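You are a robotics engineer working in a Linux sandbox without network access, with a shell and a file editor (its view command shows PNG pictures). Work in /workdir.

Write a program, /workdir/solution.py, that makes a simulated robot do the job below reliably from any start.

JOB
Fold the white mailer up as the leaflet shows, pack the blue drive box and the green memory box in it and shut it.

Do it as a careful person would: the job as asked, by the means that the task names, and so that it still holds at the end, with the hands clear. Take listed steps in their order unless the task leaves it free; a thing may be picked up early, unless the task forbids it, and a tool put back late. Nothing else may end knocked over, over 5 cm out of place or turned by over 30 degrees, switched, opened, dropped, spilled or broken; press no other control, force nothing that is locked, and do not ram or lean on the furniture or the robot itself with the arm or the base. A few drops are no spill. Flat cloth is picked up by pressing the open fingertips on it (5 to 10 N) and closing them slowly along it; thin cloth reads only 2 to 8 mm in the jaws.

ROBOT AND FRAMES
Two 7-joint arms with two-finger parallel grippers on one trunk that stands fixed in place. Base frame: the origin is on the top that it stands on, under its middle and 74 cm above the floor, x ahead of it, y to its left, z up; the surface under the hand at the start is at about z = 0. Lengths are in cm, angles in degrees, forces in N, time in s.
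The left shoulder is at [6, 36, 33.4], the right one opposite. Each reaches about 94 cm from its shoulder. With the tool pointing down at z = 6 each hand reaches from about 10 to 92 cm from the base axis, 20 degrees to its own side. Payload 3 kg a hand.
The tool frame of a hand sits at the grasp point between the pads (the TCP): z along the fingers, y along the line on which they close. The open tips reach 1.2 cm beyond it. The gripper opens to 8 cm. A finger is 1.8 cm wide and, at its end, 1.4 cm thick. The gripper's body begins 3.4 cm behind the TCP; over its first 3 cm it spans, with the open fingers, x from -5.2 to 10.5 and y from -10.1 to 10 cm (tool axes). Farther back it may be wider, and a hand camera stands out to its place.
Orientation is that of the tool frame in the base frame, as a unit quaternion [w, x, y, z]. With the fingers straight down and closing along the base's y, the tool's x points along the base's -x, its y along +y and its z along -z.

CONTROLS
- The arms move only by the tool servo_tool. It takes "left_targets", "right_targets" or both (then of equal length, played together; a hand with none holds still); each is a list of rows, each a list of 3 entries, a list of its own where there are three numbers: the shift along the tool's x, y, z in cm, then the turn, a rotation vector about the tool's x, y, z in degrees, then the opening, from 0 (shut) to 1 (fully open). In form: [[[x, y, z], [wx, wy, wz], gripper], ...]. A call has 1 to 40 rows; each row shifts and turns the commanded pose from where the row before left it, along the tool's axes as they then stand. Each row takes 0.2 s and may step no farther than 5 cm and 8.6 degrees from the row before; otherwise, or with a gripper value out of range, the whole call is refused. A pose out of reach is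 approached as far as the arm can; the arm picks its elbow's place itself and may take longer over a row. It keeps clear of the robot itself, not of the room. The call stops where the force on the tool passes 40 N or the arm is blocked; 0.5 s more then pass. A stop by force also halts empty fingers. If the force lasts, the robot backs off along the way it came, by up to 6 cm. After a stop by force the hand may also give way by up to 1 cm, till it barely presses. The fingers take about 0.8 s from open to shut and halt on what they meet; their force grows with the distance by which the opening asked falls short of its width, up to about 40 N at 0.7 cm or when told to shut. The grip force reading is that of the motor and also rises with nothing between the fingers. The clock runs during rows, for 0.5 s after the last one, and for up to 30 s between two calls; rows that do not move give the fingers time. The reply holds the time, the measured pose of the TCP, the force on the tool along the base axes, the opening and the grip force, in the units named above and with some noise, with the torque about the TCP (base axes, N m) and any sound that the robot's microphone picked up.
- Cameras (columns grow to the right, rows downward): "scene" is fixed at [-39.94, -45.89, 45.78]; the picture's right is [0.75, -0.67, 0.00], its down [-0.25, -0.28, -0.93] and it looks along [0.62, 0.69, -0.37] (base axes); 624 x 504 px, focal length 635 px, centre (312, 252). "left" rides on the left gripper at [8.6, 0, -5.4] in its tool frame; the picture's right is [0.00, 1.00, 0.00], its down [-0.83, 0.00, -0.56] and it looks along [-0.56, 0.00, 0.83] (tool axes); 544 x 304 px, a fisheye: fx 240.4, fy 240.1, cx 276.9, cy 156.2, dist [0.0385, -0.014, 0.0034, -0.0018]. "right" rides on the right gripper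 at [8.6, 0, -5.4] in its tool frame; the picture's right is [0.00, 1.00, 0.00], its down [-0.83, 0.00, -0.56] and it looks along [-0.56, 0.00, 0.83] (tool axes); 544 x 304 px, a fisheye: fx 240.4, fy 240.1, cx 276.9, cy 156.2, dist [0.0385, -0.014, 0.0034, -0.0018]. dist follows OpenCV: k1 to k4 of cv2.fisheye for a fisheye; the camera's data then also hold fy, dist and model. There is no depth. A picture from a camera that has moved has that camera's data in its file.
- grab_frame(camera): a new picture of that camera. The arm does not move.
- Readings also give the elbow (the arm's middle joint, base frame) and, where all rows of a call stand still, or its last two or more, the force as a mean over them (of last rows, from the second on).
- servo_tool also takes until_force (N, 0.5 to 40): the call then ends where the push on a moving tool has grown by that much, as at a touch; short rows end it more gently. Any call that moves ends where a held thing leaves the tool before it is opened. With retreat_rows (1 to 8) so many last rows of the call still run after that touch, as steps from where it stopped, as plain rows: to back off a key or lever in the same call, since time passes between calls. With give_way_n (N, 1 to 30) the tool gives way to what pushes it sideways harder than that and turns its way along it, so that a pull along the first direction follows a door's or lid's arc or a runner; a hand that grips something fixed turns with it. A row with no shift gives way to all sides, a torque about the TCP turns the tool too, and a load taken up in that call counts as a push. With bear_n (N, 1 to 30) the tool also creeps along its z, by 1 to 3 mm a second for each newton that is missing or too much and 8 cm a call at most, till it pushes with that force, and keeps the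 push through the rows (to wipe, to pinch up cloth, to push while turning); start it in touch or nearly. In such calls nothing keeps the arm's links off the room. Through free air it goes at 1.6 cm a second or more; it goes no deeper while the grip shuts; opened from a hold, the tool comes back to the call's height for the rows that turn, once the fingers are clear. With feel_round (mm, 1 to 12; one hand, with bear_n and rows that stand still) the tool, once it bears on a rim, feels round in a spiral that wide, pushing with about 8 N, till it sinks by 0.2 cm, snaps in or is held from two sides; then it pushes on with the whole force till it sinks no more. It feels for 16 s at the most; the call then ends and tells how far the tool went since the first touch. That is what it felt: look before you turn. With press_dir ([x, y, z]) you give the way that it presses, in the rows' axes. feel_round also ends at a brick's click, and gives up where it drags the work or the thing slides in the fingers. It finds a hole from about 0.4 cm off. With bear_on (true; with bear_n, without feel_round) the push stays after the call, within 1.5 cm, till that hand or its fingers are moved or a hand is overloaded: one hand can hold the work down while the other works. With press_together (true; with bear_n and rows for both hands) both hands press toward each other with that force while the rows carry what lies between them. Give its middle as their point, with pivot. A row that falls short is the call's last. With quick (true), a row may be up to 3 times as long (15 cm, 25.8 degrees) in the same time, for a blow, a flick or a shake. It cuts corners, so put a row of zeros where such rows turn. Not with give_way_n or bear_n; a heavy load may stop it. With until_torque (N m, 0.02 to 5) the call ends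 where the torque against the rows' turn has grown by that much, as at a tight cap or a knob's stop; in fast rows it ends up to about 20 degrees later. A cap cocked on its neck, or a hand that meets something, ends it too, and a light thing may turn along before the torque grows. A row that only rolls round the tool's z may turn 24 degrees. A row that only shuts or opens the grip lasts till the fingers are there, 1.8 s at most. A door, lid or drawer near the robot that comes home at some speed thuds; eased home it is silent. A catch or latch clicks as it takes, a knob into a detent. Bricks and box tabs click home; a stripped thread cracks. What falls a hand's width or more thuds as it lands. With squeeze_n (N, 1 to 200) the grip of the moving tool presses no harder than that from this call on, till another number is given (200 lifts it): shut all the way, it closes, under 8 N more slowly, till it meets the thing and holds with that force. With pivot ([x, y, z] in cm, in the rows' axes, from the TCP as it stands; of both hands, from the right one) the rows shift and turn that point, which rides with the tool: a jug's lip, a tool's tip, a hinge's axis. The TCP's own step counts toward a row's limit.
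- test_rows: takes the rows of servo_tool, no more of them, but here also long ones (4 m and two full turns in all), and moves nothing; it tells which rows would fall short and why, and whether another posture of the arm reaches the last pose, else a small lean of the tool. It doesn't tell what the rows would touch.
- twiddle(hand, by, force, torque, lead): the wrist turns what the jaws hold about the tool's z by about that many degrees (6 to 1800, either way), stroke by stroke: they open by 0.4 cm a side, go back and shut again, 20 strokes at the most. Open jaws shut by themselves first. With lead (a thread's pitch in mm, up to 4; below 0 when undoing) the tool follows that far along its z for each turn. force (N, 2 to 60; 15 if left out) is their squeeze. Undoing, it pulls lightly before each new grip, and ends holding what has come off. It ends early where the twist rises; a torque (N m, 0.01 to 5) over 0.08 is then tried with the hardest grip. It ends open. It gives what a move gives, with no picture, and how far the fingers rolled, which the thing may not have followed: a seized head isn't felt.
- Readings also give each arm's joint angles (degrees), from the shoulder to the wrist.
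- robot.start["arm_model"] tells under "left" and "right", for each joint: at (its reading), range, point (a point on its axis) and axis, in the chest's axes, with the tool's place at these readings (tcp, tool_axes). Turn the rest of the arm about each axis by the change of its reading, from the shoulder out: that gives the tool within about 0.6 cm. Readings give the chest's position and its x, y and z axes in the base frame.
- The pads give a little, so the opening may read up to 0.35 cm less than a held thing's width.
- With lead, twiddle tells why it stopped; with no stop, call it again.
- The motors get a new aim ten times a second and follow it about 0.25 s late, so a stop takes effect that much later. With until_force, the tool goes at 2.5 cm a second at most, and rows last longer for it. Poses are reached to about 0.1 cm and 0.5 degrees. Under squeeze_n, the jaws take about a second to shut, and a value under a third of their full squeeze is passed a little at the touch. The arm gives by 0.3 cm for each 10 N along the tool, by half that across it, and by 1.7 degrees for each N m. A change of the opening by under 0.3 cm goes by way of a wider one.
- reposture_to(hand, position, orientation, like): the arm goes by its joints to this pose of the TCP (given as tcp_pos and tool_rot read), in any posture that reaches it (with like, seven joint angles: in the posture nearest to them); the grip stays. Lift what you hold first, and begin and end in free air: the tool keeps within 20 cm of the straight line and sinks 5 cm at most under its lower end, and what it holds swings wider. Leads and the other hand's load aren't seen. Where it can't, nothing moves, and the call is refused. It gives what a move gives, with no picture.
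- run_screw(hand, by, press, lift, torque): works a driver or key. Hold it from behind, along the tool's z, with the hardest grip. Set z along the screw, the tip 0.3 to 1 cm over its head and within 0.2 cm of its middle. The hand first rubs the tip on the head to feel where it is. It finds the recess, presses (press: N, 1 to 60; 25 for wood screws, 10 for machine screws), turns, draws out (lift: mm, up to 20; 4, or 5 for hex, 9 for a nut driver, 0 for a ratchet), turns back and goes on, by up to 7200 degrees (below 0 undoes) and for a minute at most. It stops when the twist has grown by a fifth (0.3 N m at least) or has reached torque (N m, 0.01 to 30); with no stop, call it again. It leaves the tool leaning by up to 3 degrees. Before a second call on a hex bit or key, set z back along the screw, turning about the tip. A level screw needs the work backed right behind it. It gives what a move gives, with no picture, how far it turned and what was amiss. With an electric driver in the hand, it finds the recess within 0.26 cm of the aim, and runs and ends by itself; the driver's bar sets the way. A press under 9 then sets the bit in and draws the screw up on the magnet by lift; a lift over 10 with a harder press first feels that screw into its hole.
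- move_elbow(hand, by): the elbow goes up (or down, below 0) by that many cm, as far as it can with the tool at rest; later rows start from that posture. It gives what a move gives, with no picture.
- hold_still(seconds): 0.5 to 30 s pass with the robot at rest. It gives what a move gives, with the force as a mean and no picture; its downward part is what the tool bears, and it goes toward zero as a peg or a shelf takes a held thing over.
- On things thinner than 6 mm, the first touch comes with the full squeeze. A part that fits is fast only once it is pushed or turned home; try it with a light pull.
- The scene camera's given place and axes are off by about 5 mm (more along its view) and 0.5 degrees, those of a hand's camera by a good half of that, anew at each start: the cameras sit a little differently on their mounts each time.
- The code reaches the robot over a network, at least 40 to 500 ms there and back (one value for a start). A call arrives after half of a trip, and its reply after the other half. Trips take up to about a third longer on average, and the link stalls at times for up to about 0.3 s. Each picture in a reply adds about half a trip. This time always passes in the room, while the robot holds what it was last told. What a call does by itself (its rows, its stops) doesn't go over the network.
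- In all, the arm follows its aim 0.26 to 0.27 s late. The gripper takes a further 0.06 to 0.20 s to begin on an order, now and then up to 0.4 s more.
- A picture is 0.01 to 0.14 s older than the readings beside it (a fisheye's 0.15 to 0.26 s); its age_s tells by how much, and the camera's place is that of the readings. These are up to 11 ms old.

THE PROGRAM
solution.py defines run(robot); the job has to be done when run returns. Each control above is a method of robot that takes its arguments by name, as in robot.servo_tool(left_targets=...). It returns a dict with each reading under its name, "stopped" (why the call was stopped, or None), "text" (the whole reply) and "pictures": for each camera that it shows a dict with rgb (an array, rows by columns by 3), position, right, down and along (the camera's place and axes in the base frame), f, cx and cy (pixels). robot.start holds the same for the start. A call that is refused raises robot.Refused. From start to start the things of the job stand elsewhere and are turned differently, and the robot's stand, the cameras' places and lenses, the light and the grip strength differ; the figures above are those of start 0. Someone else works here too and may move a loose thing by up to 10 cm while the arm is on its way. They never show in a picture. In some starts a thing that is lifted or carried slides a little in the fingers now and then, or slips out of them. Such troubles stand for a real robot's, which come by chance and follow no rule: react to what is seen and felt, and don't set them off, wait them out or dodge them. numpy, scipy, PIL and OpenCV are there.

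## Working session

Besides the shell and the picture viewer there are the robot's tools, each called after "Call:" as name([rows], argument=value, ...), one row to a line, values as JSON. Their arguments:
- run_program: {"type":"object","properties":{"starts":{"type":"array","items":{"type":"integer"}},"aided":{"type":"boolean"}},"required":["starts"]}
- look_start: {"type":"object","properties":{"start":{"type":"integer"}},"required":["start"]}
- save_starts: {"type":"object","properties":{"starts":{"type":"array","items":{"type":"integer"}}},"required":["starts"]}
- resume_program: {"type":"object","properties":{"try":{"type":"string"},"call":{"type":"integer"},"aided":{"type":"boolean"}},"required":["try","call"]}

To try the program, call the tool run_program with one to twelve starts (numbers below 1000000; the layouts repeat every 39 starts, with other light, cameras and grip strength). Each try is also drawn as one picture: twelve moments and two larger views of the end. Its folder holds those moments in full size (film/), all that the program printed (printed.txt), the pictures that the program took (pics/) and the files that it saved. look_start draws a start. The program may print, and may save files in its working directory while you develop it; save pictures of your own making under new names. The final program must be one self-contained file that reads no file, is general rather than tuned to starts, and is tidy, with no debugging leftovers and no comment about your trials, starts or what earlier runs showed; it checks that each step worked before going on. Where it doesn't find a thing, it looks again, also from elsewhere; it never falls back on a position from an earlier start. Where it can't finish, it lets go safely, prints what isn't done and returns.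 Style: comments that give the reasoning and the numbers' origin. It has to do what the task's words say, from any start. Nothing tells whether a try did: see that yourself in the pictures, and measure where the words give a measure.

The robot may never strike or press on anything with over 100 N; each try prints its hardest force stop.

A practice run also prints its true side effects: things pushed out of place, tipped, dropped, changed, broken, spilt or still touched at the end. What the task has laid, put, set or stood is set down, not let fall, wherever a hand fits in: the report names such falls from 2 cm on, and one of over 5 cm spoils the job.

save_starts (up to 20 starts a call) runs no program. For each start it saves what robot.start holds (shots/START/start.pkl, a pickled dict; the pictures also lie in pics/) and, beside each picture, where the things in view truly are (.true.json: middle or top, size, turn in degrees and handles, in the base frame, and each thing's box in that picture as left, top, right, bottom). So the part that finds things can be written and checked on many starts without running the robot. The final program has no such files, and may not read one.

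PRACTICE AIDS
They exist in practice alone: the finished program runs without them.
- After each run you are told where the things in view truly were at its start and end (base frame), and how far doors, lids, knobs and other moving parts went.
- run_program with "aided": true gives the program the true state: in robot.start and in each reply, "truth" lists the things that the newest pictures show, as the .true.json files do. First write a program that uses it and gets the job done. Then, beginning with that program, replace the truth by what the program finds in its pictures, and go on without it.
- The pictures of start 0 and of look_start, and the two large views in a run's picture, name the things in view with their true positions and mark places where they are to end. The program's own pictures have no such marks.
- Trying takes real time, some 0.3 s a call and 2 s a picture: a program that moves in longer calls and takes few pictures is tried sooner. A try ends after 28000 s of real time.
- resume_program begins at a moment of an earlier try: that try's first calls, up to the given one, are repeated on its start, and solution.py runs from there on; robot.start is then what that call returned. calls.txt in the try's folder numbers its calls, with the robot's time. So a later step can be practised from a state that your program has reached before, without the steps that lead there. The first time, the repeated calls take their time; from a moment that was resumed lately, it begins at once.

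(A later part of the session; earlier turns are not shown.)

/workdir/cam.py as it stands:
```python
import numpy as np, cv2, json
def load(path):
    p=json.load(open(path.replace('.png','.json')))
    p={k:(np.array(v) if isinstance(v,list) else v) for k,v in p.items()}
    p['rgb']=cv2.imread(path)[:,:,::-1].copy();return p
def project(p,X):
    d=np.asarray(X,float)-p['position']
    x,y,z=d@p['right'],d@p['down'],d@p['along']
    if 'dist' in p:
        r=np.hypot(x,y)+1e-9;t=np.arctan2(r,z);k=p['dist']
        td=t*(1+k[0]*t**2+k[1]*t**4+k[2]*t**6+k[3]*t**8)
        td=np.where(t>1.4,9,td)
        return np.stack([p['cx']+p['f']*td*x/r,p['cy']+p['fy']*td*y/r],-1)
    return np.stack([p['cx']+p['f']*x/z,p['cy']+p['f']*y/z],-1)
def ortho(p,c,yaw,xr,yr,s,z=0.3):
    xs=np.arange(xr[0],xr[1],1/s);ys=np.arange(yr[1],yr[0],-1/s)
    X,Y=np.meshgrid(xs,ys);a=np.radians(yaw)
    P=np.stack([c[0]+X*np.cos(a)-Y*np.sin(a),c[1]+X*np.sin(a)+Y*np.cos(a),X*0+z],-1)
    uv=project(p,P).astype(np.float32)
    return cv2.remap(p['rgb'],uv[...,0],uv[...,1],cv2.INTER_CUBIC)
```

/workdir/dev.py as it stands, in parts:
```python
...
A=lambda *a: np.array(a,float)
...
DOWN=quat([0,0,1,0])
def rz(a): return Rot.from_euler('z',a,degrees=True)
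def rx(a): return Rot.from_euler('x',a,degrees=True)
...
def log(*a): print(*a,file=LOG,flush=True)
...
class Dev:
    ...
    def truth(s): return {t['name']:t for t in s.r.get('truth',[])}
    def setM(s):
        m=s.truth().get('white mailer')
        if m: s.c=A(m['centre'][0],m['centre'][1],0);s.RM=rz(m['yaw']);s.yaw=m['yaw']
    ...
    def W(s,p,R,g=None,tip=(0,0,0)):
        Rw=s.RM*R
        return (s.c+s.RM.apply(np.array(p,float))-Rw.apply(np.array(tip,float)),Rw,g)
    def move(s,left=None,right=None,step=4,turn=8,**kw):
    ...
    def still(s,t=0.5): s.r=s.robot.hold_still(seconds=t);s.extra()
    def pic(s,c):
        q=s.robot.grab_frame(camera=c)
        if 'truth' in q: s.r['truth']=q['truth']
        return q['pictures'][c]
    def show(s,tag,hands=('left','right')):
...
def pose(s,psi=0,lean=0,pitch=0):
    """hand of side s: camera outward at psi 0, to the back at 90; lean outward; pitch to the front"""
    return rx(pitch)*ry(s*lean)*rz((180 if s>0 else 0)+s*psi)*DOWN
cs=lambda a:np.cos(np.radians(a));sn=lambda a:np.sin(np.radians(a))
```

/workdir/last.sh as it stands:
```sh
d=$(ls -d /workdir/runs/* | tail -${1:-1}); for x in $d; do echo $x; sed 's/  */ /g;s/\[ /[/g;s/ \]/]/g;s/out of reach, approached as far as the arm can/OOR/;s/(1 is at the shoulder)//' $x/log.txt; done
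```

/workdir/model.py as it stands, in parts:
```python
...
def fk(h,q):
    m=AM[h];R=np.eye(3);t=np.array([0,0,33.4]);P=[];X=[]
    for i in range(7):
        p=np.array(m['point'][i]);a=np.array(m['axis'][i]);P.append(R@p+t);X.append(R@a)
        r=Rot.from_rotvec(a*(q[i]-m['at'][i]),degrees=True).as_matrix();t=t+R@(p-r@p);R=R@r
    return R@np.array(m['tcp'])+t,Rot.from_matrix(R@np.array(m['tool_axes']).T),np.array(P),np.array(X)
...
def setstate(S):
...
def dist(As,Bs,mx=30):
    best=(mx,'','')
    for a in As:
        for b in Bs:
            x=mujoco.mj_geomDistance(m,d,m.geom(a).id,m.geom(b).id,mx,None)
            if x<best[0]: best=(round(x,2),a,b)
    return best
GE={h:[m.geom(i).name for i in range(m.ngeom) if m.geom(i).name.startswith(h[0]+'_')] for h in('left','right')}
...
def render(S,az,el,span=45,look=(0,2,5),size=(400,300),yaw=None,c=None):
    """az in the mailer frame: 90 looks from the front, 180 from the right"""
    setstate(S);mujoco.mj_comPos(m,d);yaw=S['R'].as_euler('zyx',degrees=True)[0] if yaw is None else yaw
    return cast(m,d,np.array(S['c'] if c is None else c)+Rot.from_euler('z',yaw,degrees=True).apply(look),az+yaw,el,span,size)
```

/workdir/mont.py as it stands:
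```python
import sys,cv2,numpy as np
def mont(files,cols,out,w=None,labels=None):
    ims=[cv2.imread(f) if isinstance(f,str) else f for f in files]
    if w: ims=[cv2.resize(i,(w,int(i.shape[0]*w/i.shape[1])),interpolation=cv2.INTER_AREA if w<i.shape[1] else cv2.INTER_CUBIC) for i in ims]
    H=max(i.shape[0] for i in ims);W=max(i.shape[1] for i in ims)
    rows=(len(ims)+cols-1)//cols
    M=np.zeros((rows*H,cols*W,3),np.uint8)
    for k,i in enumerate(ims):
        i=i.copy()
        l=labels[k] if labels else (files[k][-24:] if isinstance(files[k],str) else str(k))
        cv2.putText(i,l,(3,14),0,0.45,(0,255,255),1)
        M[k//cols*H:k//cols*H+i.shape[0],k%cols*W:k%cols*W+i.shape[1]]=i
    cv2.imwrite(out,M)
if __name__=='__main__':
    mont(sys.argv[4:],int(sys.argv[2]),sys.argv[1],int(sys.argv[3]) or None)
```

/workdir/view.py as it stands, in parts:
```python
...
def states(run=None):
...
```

Call:
run_program(starts=[10], aided=true)

```text
start 10: the program ran to its end; ended at 160 s after 81 calls; force stops 1, the hardest at 40 N; side effects: none; picture: runs/012_start10/film.png
truly, at the start (base frame, cm): white mailer middle [21.1, -2.2, 0.2], turned 90.0 degrees; blue drive box middle [30.6, -29.8, 0.8], turned -65.0 degrees; white mailer inside top [20.7, -2.2, 0.3], turned 90.0 degrees; green memory box middle [29.6, 29.7, 0.8], turned 146.0 degrees
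truly, at the end (base frame, cm): white mailer middle [18.4, 5.5, 0.2], turned 109.0 degrees; blue drive box middle [30.6, -29.8, 0.8], turned -65.0 degrees; white mailer inside top [18.0, 5.3, 0.3], turned 109.0 degrees; green memory box middle [29.6, 29.7, 0.8], turned 146.0 degrees; white mailer right outer wall middle [14.6, 16.6, 0.2], turned to 0.0 degrees (shut 90.0, open 0.0); white mailer front wall middle [26.3, 8.2, 0.2], turned to 0.1 degrees (shut 90.0, open 0.0); white mailer back wall middle [10.5, 2.7, 0.2], turned to -0.0 degrees (shut 90.0, open 0.0); white mailer right front ear middle [22.6, 18.4, 0.2], turned to 0.0 degrees (shut 90.0, open 0.0); white mailer left outer wall middle [22.3, -5.7, 0.2], turned to -0.0 degrees (shut 90.0, open 0.0); white mailer left front ear middle [29.7, -2.1, 0.2], turned to 0.0 degrees (shut 90.0, open 0.0); white mailer left back ear middle [14.2, -7.5, 0.2], turned to 0.2 degrees (shut 90.0, open 0.0); white mailer lid middle [2.8, 0.1, 0.2], turned to 0.0 degrees (shut 90.0, open 0.0); white mailer right lid wing middle [-0.5, 9.4, 0.2], turned to 0.0 degrees (shut 90.0, open 0.0); white mailer left wall top middle [23.3, -8.8, 0.2], turned to 0.0 degrees (shut 90.0, open 0.0); white mailer left lid wing middle [5.9, -9.3, 0.2], turned to 0.0 degrees (shut 90.0, open 0.0); white mailer left inner wall middle [24.4, -11.9, 0.2], turned to 0.0 degrees (shut 90.0, open 0.0)
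truly, parts that move: white mailer front wall turns from 90 (shut) to 0 (open) degrees: 0 at the start, -0.2 to 0.1 on the way, 0.1 at the end; white mailer back wall turns from 90 (shut) to 0 (open) degrees: -0 at the start, -0 to -0 on the way, -0 at the end; white mailer right outer wall turns from 90 (shut) to 0 (open) degrees: -0 at the start, -0 to -0 on the way, 0 at the end; white mailer left outer wall turns from 90 (shut) to 0 (open) degrees: -0 at the start, -0 to 0.1 on the way, -0 at the end; white mailer right front ear turns from 90 (shut) to 0 (open) degrees: -0 at the start, -0 to -0 on the way, 0 at the end; white mailer left front ear turns from 90 (shut) to 0 (open) degrees: -0 at the start, -0 to -0 on the way, 0 at the end; white mailer right back ear turns from 90 (shut) to 0 (open) degrees: 0 at the start, 0 to 0.1 on the way, 0 at the end; white mailer left back ear turns from 90 (shut) to 0 (open) degrees: 0 at the start, 0 to 0.2 on the way, 0.2 at the end
```

```bash
cd /workdir; sh last.sh | cut -c1-220
```

```text
/workdir/runs/012_start10
3 (0, 15, 0, 0.4) 0.05 4.0 l:[-5.95 -0.75 1.79] e[0.05 -0.13 0.07] 0.3 F[2.3 -1.1 5.2] w0.03 |M[-4.1 0.5 0.2] -2 0 
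7 (0, 15, 0, 0.4) 0.09 2.2 l:[6.14 -0.82 1.82] e[0.14 -0.2 0.1] 0.2 F[0.6 0.3 0.] w0.03 |M[2. -0. 0.2] 1 0 
11 (0, 15, 3, 0.4) 0.06 4.5 l:[-6. -0.56 1.81] e[-0. 0.05 0.09] 0.3 F[0.8 0.1 3.] w0.03 |M[-2.8 0.3 0.2] -1 0 
15 (0, 15, 3, 0.4) 0.09 1.9 l:[6.17 -0.67 1.8] e[0.17 -0.05 0.08] 0.2 F[-0.7 -0.4 2.9] w0.03 |M[3.2 0.2 0.2] 3 0 
19 (15, 15, 0, 0.4) 0.21 0.5 l:[-5.65 -0.64 2.06] e[0.03 -0.04 0.16] 0.3 F[0.7 0.3 0.8] w0.03 |M[-0.1 0. 0.2] 0 0 
23 (15, 15, 0, 0.4) 0.10 0.0 l:[6.34 -0.82 1.96] e[0.02 -0.22 0.06] 0.2 F[-1.5 -0.8 1.9] w0.03 |M[1.8 0.1 0.2] 2 0 
27 (15, 15, 3, 0.4) 0.03 2.3 l:[-5.58 -0.66 1.95] e[0.1 -0.05 0.05] 0.3 F[0.9 -0.4 1.7] w0.03 |M[-3.9 0.5 0.2] -3 0 
31 (15, 15, 3, 0.4) 0.17 0.6 l:[6.35 -0.8 1.97] e[0.03 -0.19 0.07] 0.3 F[-0.1 -0.7 2.2] w0.03 |M[3.6 0.2 0.2] 3 0 
35 (0, -15, 3, 0.4) 0.28 -1.0 l:[-5.97 0.01 1.81] e[0.03 -0. 0.09] 0.6 F[0.7 0.6 1.3] w0.03 |M[-1.5 -0. 0.2] 0 0 
39 (0, -15, 3, 0.4) 0.08 2.7 l:[6.02 0.03 1.82] e[0.02 0.02 0.1] 0.4 F[-0.7 -0.9 3.5] w0.03 |M[2.9 0.2 0.2] 2 0 
43 (-15, 30, 3, 0.4) 0.12 2.9 l:[-6.45 -0.97 2.26] e[-0.13 -0.08 0.19] 0.5 F[1.3 0.5 2.5] w0.03 |M[-2.8 -0.2 0.2] -5 0 
47 (-15, 30, 3, 0.4) 0.12 3.9 l:[5.67 -0.85 2.17] e[-0.01 0.04 0.1] 0.5 F[-1.1 -1.4 2.5] w0.03 |M[3.2 0.4 0.2] 5 0 
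51 (0, 5, 3, 0.4) 0.12 0.2 l:[-6.09 -0.43 1.6] e[-0.09 -0.02 0.06] 0.2 F[1.7 -0.3 2.7] w0.03 |M[-1.6 0. 0.2] 0 0 
55 (0, 5, 3, 0.4) 0.12 0.1 l:[5.94 -0.63 1.6] e[-0.06 -0.22 0.06] 0.3 F[-1.5 0.6 3.7] w0.03 |M[3.5 0.2 0.2] 3 0 
 >> stopped in row 4 (left hand): the force on the tool passed its limit at 40 N (the readings are from after the stop); the commanded pose is now the measured one
59 (0, 0, 3, 0.4) 0.10 -0.4 l:[-0.62 -0.84 1.54] e[0. 0. 0.] 0.0 F[-0.2 0.8 0.3] w0.03 |M[-0.2 0. 0.2] 0 0 
63 (0, 0, 3, 0.4) 0.10 2.2 l:[6.04 -0.61 1.54] e[0.04 -0.31 0.1] 0.3 F[0.1 -0.4 0.6] w0.03 |M[2.3 -0.4 0.2] 4 0 
67 (0, 15, 3, 1) 0.07 5.9 l:[-5.88 -0.68 1.85] e[0.12 -0.07 0.13] 0.6 F[0.4 0.2 2.] w0.03 |M[-2.2 0.4 0.2] -1 0 
71 (0, 15, 3, 1) 0.06 6.4 l:[5.95 -0.6 1.84] e[-0.05 0.02 0.12] 0.5 F[-0.9 -0.9 3.4] w0.03 |M[3.4 -0.2 0.2] 6 0 
75 (0, 15, 1.5, 0.4) 0.13 1.2 l:[-6.13 -0.73 1.86] e[-0.13 -0.11 0.14] 0.3 F[-0.5 0.1 1.1] w0.03 |M[-0.9 0.2 0.2] -1 0 
79 (0, 15, 1.5, 0.4) 0.12 2.1 l:[6.31 -0.62 1.87] e[0.31 -0.01 0.15] 0.4 F[0.2 0.4 0.7] w0.03 |M[1.9 -0.2 0.2] 3 0 
```

```bash
cd /workdir
cat > solution.py <<'E'
import sys; sys.path.insert(0,'/workdir')
from dev import *
TIP=(0,0,1.22)
def run(robot):
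    d=Dev(robot);W=d.W;L=['left']
    R=pose(1,0,0,15)
    d.move(left=W([0,-2,10],R,0,TIP))
    for k in range(4):
        d.setM();e=d.RM.inv().apply(A(33,-1,0)-d.c)
        if np.linalg.norm(e)<.7: break
        p=A(-1,0,.45)
        d.move(left=W(p+[0,0,1.5],R,0,TIP));d.move(left=W(p,R,0,TIP),step=.3);d.move(left=W(p+e*1.2,R,0,TIP),step=.4);d.show('drag',L)
        d.move(left=W(p+e*1.2+[0,0,2],R,0,TIP))
    d.setM()
    d.move(left=W([12,3,25],pose(1,0,-20),1,TIP),right=W([-25,-8,25],pose(-1,0,-10),1,TIP));d.still()
    d.pic('left');d.pic('right');d.pic('scene');d.still();d.setM();log(len(d.truth()),d.c,d.yaw);d.show('seen')
    Rh=pose(-1,0,10)
    d.move(right=[W([-7,10,10],Rh,1,TIP),W([-7,10,1.2],Rh,1,TIP)],left=W([14,3,15],pose(1),0,TIP));d.move(right=W([-7,10,-.1],Rh,1,TIP),step=.2);d.show('hold')
    Rp=pose(1);C=(-.89,0,1.2)
    d.move(left=[W([13.3,16.5,5],Rp,0,C),W([13.3,16.5,1],Rp,0,C)])
    arc=lambda a,r:W([7.7+r*cs(a)+.15*sn(a),16.5,.15+r*sn(a)-.1*cs(a)],Rp,0,C)
    d.move(left=[arc(0,5.6),arc(0,4.65)]+[arc(a,4.65) for a in(10,20,30,40)],step=.3);d.show('lift',L)
    d.move(left=[arc(a,4) for a in range(50,101,10)],step=1);d.show('up',L)
    d.move(left=[arc(60,4.5),arc(55,9)]);d.show('off',L)
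    Rh2=pose(-1,0,20)
    d.move(right=[W([-7,10,3],Rh,1,TIP),W([-4,-6,3],Rh2,1,TIP),W([-4,-6,1.2],Rh2,1,TIP)]);d.move(right=W([-4,-6,-.2],Rh2,1,TIP),step=.2);d.show('hold')
    Rq=pose(1,-90)
    d.move(left=[W([9.5,17.4,8],Rq,.8,TIP),W([9.5,17.4,2.5],Rq,.8,TIP),W([7.7,17.4,2.5],Rq,.8,TIP)],step=2)
    d.move(left=W([7.7,17.4,2.5],Rq,0,TIP));d.show('grip',L)
    def Z(b,l): return W(A(7.7,5.4+5.9*cs(b),.15+5.9*sn(b))+rx(l).apply([0,6.1,2.35])-A(0,.25*(b<90),0),rx(l)*Rq,0,TIP)
    for b in range(15,151,15):
        if not d.move(left=[Z(b-7.5,0),Z(b,0)],step=.3): break
        d.show(f'Z{b}',L)
    d.move(left=[Z(a,0) for a in range(b,int(b*.6)-1,-10)],step=.5);d.show('back',L)
    d.move(left=(*d.cmd['left'],1));d.show('open',L)
    p,R=d.cmd['left'];d.move(left=(p+A(0,0,6),R,1));d.show('away')
E
```

```text
(no output)
```

Call:
run_program(starts=[10], aided=true)

```text
start 10: the program ran to its end; ended at 76 s after 38 calls; force stops 0; side effects: mailer is still touched; mailer front is still touched; picture: runs/013_start10/film.png
truly, at the start (base frame, cm): white mailer middle [21.1, -2.2, 0.2], turned 90.0 degrees; blue drive box middle [30.6, -29.8, 0.8], turned -65.0 degrees; white mailer inside top [20.7, -2.2, 0.3], turned 90.0 degrees; green memory box middle [29.6, 29.7, 0.8], turned 146.0 degrees
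truly, at the end (base frame, cm): white mailer middle [32.5, -1.1, 0.2], turned 93.0 degrees; blue drive box middle [30.6, -29.8, 0.8], turned -65.0 degrees; white mailer inside top [32.1, -1.2, 0.3], turned 93.0 degrees; green memory box middle [29.6, 29.7, 0.8], turned 146.0 degrees; white mailer front wall middle [40.8, -0.8, 0.1], turned to -0.3 degrees (shut 90.0, open 0.0); white mailer left front ear middle [41.2, -11.6, 0.2], turned to 0.4 degrees (shut 90.0, open 0.0); white mailer left outer wall middle [33.1, -12.9, 0.2], turned to 0.5 degrees (shut 90.0, open 0.0); white mailer left wall top middle [33.2, -16.2, 0.2], turned to -0.0 degrees (shut 90.0, open 0.0); white mailer back wall middle [24.2, -1.5, 0.2], turned to 0.0 degrees (shut 90.0, open 0.0); white mailer left inner wall middle [33.4, -19.4, 0.2], turned to -0.0 degrees (shut 90.0, open 0.0); white mailer right front ear middle [40.3, 10.1, 0.2], turned to 0.1 degrees (shut 90.0, open 0.0); white mailer left back ear middle [24.8, -12.4, 0.2], turned to 0.5 degrees (shut 90.0, open 0.0); white mailer right lid wing middle [15.5, 8.0, 0.5], turned to 7.7 degrees (shut 90.0, open 0.0); white mailer right back ear middle [23.8, 9.3, 0.2], turned to 0.0 degrees (shut 90.0, open 0.0); white mailer right outer wall middle [32.0, 10.7, 0.2], turned to -0.0 degrees (shut 90.0, open 0.0); white mailer lid middle [16.0, -1.9, 0.2], turned to -0.0 degrees (shut 90.0, open 0.0)
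truly, parts that move: white mailer front wall turns from 90 (shut) to 0 (open) degrees: 0 at the start, -0.3 to 0.1 on the way, -0.3 at the end; white mailer back wall turns from 90 (shut) to 0 (open) degrees: -0 at the start, -0 to -0 on the way, 0 at the end; white mailer right outer wall turns from 90 (shut) to 0 (open) degrees: -0 at the start, -0 to -0 on the way, -0 at the end; white mailer right front ear turns from 90 (shut) to 0 (open) degrees: -0 at the start, -0 to 0.1 on the way, 0.1 at the end; white mailer left outer wall turns from 90 (shut) to 0 (open) degrees: -0 at the start, -0 to 0.5 on the way, 0.5 at the end; white mailer left front ear turns from 90 (shut) to 0 (open) degrees: -0 at the start, -0 to 0.4 on the way, 0.4 at the end; white mailer right wall top turns from 90 (shut) to 0 (open) degrees: 0 at the start, 0 to 0 on the way, 0 at the end; white mailer right back ear turns from 90 (shut) to 0 (open) degrees: 0 at the start, 0 to 0 on the way, 0 at the end
```

```bash
cd /workdir; sh last.sh | cut -c1-260
```

```text
/workdir/runs/013_start10
3 drag l:[0.42 -14.35 1.79] e[-0.02 0.25 0.16] 0.2 F[-0.1 2. 5.6] w0.03 |M[0.8 -10.5 0.2] 2 0 
7 drag l:[-0.57 -1.82 1.78] e[0.01 0.19 0.15] 0.2 F[-0.6 1.5 5.3] w0.03 |M[0.3 -0.9 0.2] 0 0 
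16 [32.5 -1.1 0.] 92.0
11 seen l:[11.42 3.09 25.91] e[-0.16 0.09 -0.24] 0.2 F[-0.1 -0.2 -1.] w7.95 r:[-24.85 -7.96 26.18] e[-0.06 0.04 -0.02] 0.3 F[1.3 -0.4 -0.2] w7.99 |M[0. 0. 0.2] 0 0 
13 hold l:[14.06 3.14 16.17] e[0.06 0.14 -0.05] 0.2 F[-0.8 0.2 0.7] w0.02 r:[-7.15 9.99 1.63] e[0.07 -0.01 0.53] 0.3 F[-0.9 2.4 16.6] w7.98 |M[0. 0. 0.2] 0 0 
15 lift l:[12.32 16.69 4.31] e[0.07 0.19 0.05] 0.2 F[-0.4 0.2 0.] w0.02 |M[0. 0. 0.2] 1 0 rw=8
16 up l:[8.08 16.69 5.28] e[0.03 0.19 -0.03] 0.2 F[0.3 -0.2 -0.3] w0.02 |M[0. 0. 0.2] 1 0 rw=8
17 off l:[13.8 16.72 8.53] e[-0.07 0.22 -0.14] 0.3 F[-0.4 0.2 -0.6] w0.02 |M[0. 0. 0.2] 1 0 rw=8
19 hold l:[13.78 16.7 8.52] e[-0.09 0.2 -0.15] 0.1 F[0.3 -0.3 0.3] w0.02 r:[-4.48 -5.99 1.72] e[-0.06 0.01 0.77] 0.1 F[-1.7 4.9 23.] w7.99 |M[0. 0. 0.2] 1 0 rw=8
 >> left hand OOR: row 16 (row 16: the arm would meet the robot's body; short by 0.9 cm and 0.0 degrees)
21 grip l:[8.59 17.37 3.75] e[0.89 -0.03 0.03] 0.1 F[0.1 -0. -0.5] w0.0 |M[0. 0. 0.2] 1 0 rw=8
22 Z15 l:[8.63 17.15 5.18] e[0.93 0.2 -0.07] 0.1 F[0. 0. -0.2] w0.0 |M[0. 0. 0.2] 1 0 rw=8
23 Z30 l:[8.64 16.56 6.78] e[0.94 0.2 0.11] 0.1 F[-0.9 -0.1 0.] w0.0 |M[0. 0. 0.2] 1 0 rw=8
24 Z45 l:[8.67 15.55 7.86] e[0.97 0.13 -0.03] 0.1 F[0.1 -0.4 0.7] w0.0 |M[0. 0. 0.2] 1 0 rw=8
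25 Z60 l:[8.66 14.29 8.8] e[0.96 0.09 -0.03] 0.1 F[0.2 -0.2 -0.3] w0.0 |M[0. 0. 0.2] 1 0 rw=8
26 Z75 l:[8.64 12.94 9.39] e[0.94 0.16 -0.03] 0.1 F[-0.8 0.5 0.] w0.0 |M[0. 0. 0.2] 1 0 rw=8
27 Z90 l:[8.69 11.67 9.67] e[0.99 0.17 0.05] 0.1 F[0.5 0.5 0.8] w0.0 |M[0. 0. 0.2] 1 0 rw=8
28 Z105 l:[8.61 10.19 9.44] e[0.91 0.21 0.02] 0.1 F[0. 0.2 -0.9] w0.0 |M[0. 0. 0.2] 1 0 rw=8
29 Z120 l:[8.56 8.75 8.85] e[0.86 0.2 0.02] 0.1 F[-0.3 -0.8 -0.6] w0.0 |M[0. 0. 0.2] 1 0 rw=8
30 Z135 l:[8.64 7.61 8.01] e[0.94 0.29 0.12] 0.1 F[-0.3 0.4 0.5] w0.0 |M[0. 0. 0.2] 1 0 rw=8
31 Z150 l:[8.67 6.59 6.67] e[0.97 0.2 0.] 0.1 F[-0.1 -0.2 0.1] w0.0 |M[0. 0. 0.2] 1 0 rw=8
32 back l:[8.72 11.71 9.83] e[1.02 0.21 0.21] 0.1 F[-0.1 -0.2 -0.3] w0.0 |M[0. 0. 0.2] 1 0 rw=8
33 open l:[8.71 11.72 9.84] e[1.01 0.22 0.22] 0.1 F[-0.1 -0.2 -0.7] w7.99 |M[0. 0. 0.2] 1 0 rw=8
34 away l:[8.78 11.9 15.51] e[1.08 0.4 -0.11] 0.1 F[0.2 0.8 -0.2] w7.99 r:[-4.46 -6.03 1.72] e[-0.05 -0.03 0.77] 0.1 F[-2. 2.4 23.] w7.98 |M[0. 0. 0.2] 1 0 rw=8
```

```bash
cd /workdir; cat > solution.py <<'E'
import sys; sys.path.insert(0,'/workdir')
from dev import *
import re
def run(robot):
    d=Dev(robot)
    def probe(h,v,n=40,step=.5):
        p,R=d.cmd[h];v=A(*v)/np.linalg.norm(v)
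        t=robot.test_rows(**{h+'_targets':[[R.inv().apply(v*step).tolist(),[0,0,0],d.g[h]]]*n})
        if not hasattr(d,'once'): d.once=1;log({k:v for k,v in t.items() if k not in('truth',)})
        m=re.search(r'row (\d+): ([^;]*); short by ([\d.]+)',t['text'])
        return (p+v*(step*int(m[1])-float(m[3])),m[2][-14:]) if m else None
    d.move(right=(A(50,-45,25),DOWN,0))
    for yaw in(-180,-90,0):
        for z in(1.3,5,10,16,30):
            d.move(left=(A(27,0,z),rz(yaw)*DOWN,0));log('x',yaw,z,probe('left',(-1,0,0)))
    for yaw in(-180,-90):
      for y in(-16,-12,-8,-4,4,8,12):
            d.move(left=(A(28,y,2),rz(yaw)*DOWN,0));log('x',yaw,y,probe('left',(-1,0,0),step=.6))
    d.move(left=(A(40,30,10),rz(-90)*DOWN,0))
    for yr,yl,lean in((90,-90,0),(90,-90,20),(0,-90,0),(0,0,0),(180,-180,0),(90,-90,40)):
        d.move(right=(A(40,-5,10),rx(lean)*rz(yr)*DOWN,0),left=(A(40,22,10),rx(-lean)*rz(yl)*DOWN,0));log('hands',yr,yl,lean,probe('left',(0,-1,0),step=.7))
E
```

```text
(no output)
```

Call:
run_program(starts=[10], aided=true)

```text
start 10: the program ran to its end; ended at 70 s after 72 calls; force stops 2, the hardest at 40 N; side effects: none; picture: runs/014_start10/film.png
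truly, at the start (base frame, cm): white mailer middle [21.1, -2.2, 0.2], turned 90.0 degrees; blue drive box middle [30.6, -29.8, 0.8], turned -65.0 degrees; white mailer inside top [20.7, -2.2, 0.3], turned 90.0 degrees; green memory box middle [29.6, 29.7, 0.8], turned 146.0 degrees
truly, at the end (base frame, cm): white mailer middle [21.0, -2.2, 0.2], turned 90.0 degrees; blue drive box middle [30.6, -29.8, 0.8], turned -65.0 degrees; white mailer inside top [20.6, -2.2, 0.3], turned 90.0 degrees; green memory box middle [29.6, 29.7, 0.8], turned 146.0 degrees; white mailer front wall middle [29.3, -2.2, 0.2], turned to 0.0 degrees (shut 90.0, open 0.0); white mailer left front ear middle [29.2, -13.1, 0.2], turned to 0.0 degrees (shut 90.0, open 0.0); white mailer right front ear middle [29.2, 8.6, 0.2], turned to -0.0 degrees (shut 90.0, open 0.0); white mailer right inner wall middle [21.0, 16.1, 0.2], turned to -0.0 degrees (shut 90.0, open 0.0); white mailer left outer wall middle [21.0, -14.0, 0.2], turned to 0.1 degrees (shut 90.0, open 0.0); white mailer right wall top middle [21.0, 12.9, 0.2], turned to -0.0 degrees (shut 90.0, open 0.0); white mailer left wall top middle [21.0, -17.3, 0.2], turned to -0.0 degrees (shut 90.0, open 0.0); white mailer right outer wall middle [21.0, 9.6, 0.2], turned to 0.2 degrees (shut 90.0, open 0.0); white mailer left inner wall middle [21.0, -20.5, 0.2], turned to -0.0 degrees (shut 90.0, open 0.0); white mailer back wall middle [12.6, -2.2, 0.2], turned to -0.0 degrees (shut 90.0, open 0.0); white mailer left back ear middle [12.8, -13.1, 0.2], turned to 0.0 degrees (shut 90.0, open 0.0); white mailer right back ear middle [12.8, 8.6, 0.2], turned to 0.0 degrees (shut 90.0, open 0.0)
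truly, parts that move: white mailer front wall turns from 90 (shut) to 0 (open) degrees: 0 at the start, 0 to 0 on the way, 0 at the end; white mailer right front ear turns from 90 (shut) to 0 (open) degrees: 0.1 at the start, -0 to 0.7 on the way, -0 at the end; white mailer right outer wall turns from 90 (shut) to 0 (open) degrees: 0.1 at the start, 0.1 to 0.2 on the way, 0.2 at the end; white mailer left front ear turns from 90 (shut) to 0 (open) degrees: 0 at the start, 0 to 0 on the way, 0 at the end; white mailer right wall top turns from 90 (shut) to 0 (open) degrees: -0 at the start, -0 to -0 on the way, -0 at the end; white mailer back wall turns from 90 (shut) to 0 (open) degrees: -0 at the start, -0 to -0 on the way, -0 at the end; white mailer left outer wall turns from 90 (shut) to 0 (open) degrees: 0 at the start, 0 to 0.1 on the way, 0.1 at the end; white mailer right back ear turns from 90 (shut) to 0 (open) degrees: 0 at the start, 0 to 0 on the way, 0 at the end
```

```bash
cd /workdir; sh last.sh | cut -c1-600; python3 - <<'E'
from cam import *
from mont import mont
ims=[]
for s,box in((0,(180,260,400,470)),(16,(20,200,240,410))):
    p=load(f'shots/{s}/pics/000_scene.png');k=3
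    im=cv2.resize(p['rgb'][box[1]:box[3],box[0]:box[2],::-1],None,fx=k,fy=k,interpolation=cv2.INTER_CUBIC);im=np.clip((im/255.)**.6*255,0,255).astype(np.uint8)
    for z in(0,5,10,15):
        for x in(-10,-5,0,5,10):
            u=(project(p,[x,0,z])-box[:2])*k;cv2.circle(im,tuple(u.astype(int)),3,(0,0,255) if x else (0,255,0),-1)
    ims.append(im)
mont(ims,2,'/tmp/m.png')
E
```

```text
/workdir/runs/014_start10
{'stopped': None, 'text': "left hand would fall short: row 38, 39, 40 (row 38: the arm would meet the robot's body; short by 0.5 cm and 0.0 degrees; no clear posture reaches the last pose from here; it does with the tool turned by [-21.0, 21.0, 0.0] degrees about the base axes)", 'left hand would fall short': "row 38, 39, 40 (row 38: the arm would meet the robot's body; short by 0.5 cm and 0.0 degrees; no clear posture reaches the last pose from here; it does with the tool turned by [-21.0, 21.0, 0.0] degrees about the base axes)", 'pictures': {}}
x -180 1.3 (array([8.5, 0. , 1.3]), "e robot's body")
x -180 5 (array([7.5, 0. , 5.]), "e robot's body")
x -180 10 None
x -180 16 None
x -180 30 None
 >> stopped in row 12 (left hand): the force on the tool passed its limit at 40 N (the readings are from after the stop); the commanded pose is now the measured one
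x -90 1.3 (array([13.47, 0.08, 1.53]), "e robot's body")
x -90 5 (array([13., 0., 5.]), "e robot's body")
x -90 10 (array([11., 0., 10.]), "e robot's body")
x -90 16 (array([10.1, 0. , 16.]), "e robot's body")
x -90 30 None
 >> stopped in row 12 (left hand): the force on the tool passed its limit at 40 N (the readings are from after the stop); the commanded pose is now the measured one
x 0 1.3 (array([13.92, 0.01, 1.55]), "e robot's body")
x 0 5 (array([12.4, 0. , 5.]), "e robot's body")
x 0 10 (array([11., 0., 10.]), "e robot's body")
x 0 16 (array([10.1, 0. , 16.]), "e robot's body")
x 0 30 None
x -180 -16 (array([9.9, -16. , 2.]), "e robot's body")
x -180 -12 (array([5., -12., 2.]), "e robot's body")
x -180 -8 (array([5.2, -8. , 2.]), "e robot's body")
x -180 -4 (array([7.7, -4. , 2.]), "e robot's body")
x -180 4 (array([7.4, 4. , 2.]), "e robot's body")
x -180 8 (array([5.6, 8. , 2.]), "e robot's body")
x -180 12 (array([4.3, 12. , 2.]), "e robot's body")
x -90 -16 None
x -90 -12 (array([4.6, -12. , 2.]), "e robot's body")
x -90 -8 (array([4.6, -8. , 2.]), "e robot's body")
x -90 -4 (array([12.3, -4. , 2.]), "e robot's body")
x -90 4 (array([11.8, 4. , 2.]), "e robot's body")
x -90 8 None
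x -90 12 None
hands 90 -90 0 (array([40. , 3.8, 10.]), ' the other arm')
hands 90 -90 20 None
hands 0 -90 0 (array([40. , 4.1, 10.]), ' the other arm')
hands 0 0 0 (array([40. , 4.1, 10.]), ' the other arm')
hands 180 -180 0 (array([40. , 4.3, 10.]), ' the other arm')
hands 90 -90 40 None
```

View /tmp/m.png

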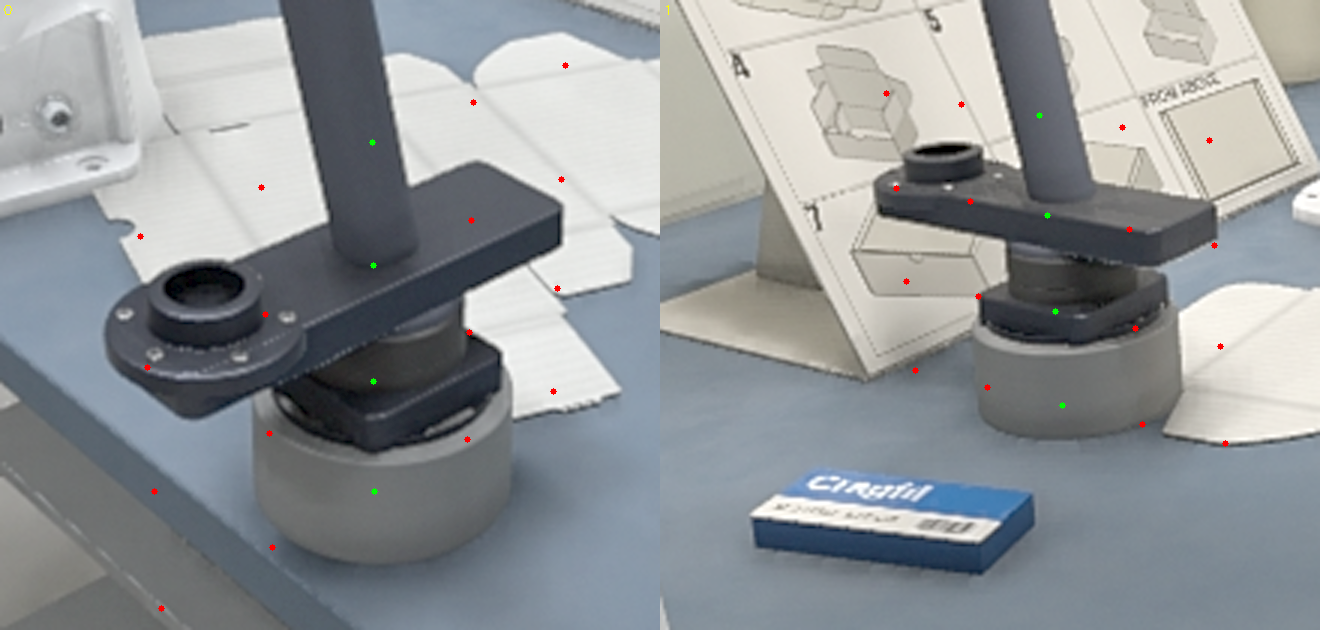

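```bash
cd /workdir
python3 - <<'E'
from view import *
SS=states('runs/013_start10')
for i in(13,15,20,21): print(SS[i]['left'][0],SS[i]['left'][3],SS[i]['r']['left_elbow'],fk('left',SS[i]['left'][3])[2][4])
S=SS[21];setstate(S);print(dist(GE['left'],['post0','post1']))
mont([render(S,90,89,110,size=(500,400),look=(0,10,20)),render(S,180,5,110,size=(500,400),look=(0,10,35))],2,'/tmp/m.png')
E
python3 mont.py /tmp/a.jpg 3 500 /tmp/m.png shots/26/pics/000_scene.png shots/36/pics/000_scene.png
```

```text
[28.87 12.84 16.17] [38.6, -19.4, 8.2, 169.2, 5.3, 30.1, -46.3] [3.24, 37.07, 66.22] [22.2717805  18.70269042 36.83497416]
[15.39 10.63  4.31] [-29.7, -20.6, 122.6, 167.0, 84.7, 17.2, -77.9] [-3.84, 22.51, 61.56] [ 6.68754652 12.21239287 24.96754811]
[14.89  6.96  3.75] [-39.0, -21.3, 131.4, 162.1, 78.0, 16.3, -161.2] [-3.12, 20.59, 60.82] [ 6.48250921  9.4554148  24.45518343]
[14.84  6.88  3.75] [-38.9, -21.3, 131.4, 162.1, 77.9, 16.3, -161.0] [-3.12, 20.59, 60.82] [ 6.43617946  9.45461309 24.45518343]
(-1.03, 'l_link3', 'post1')
```

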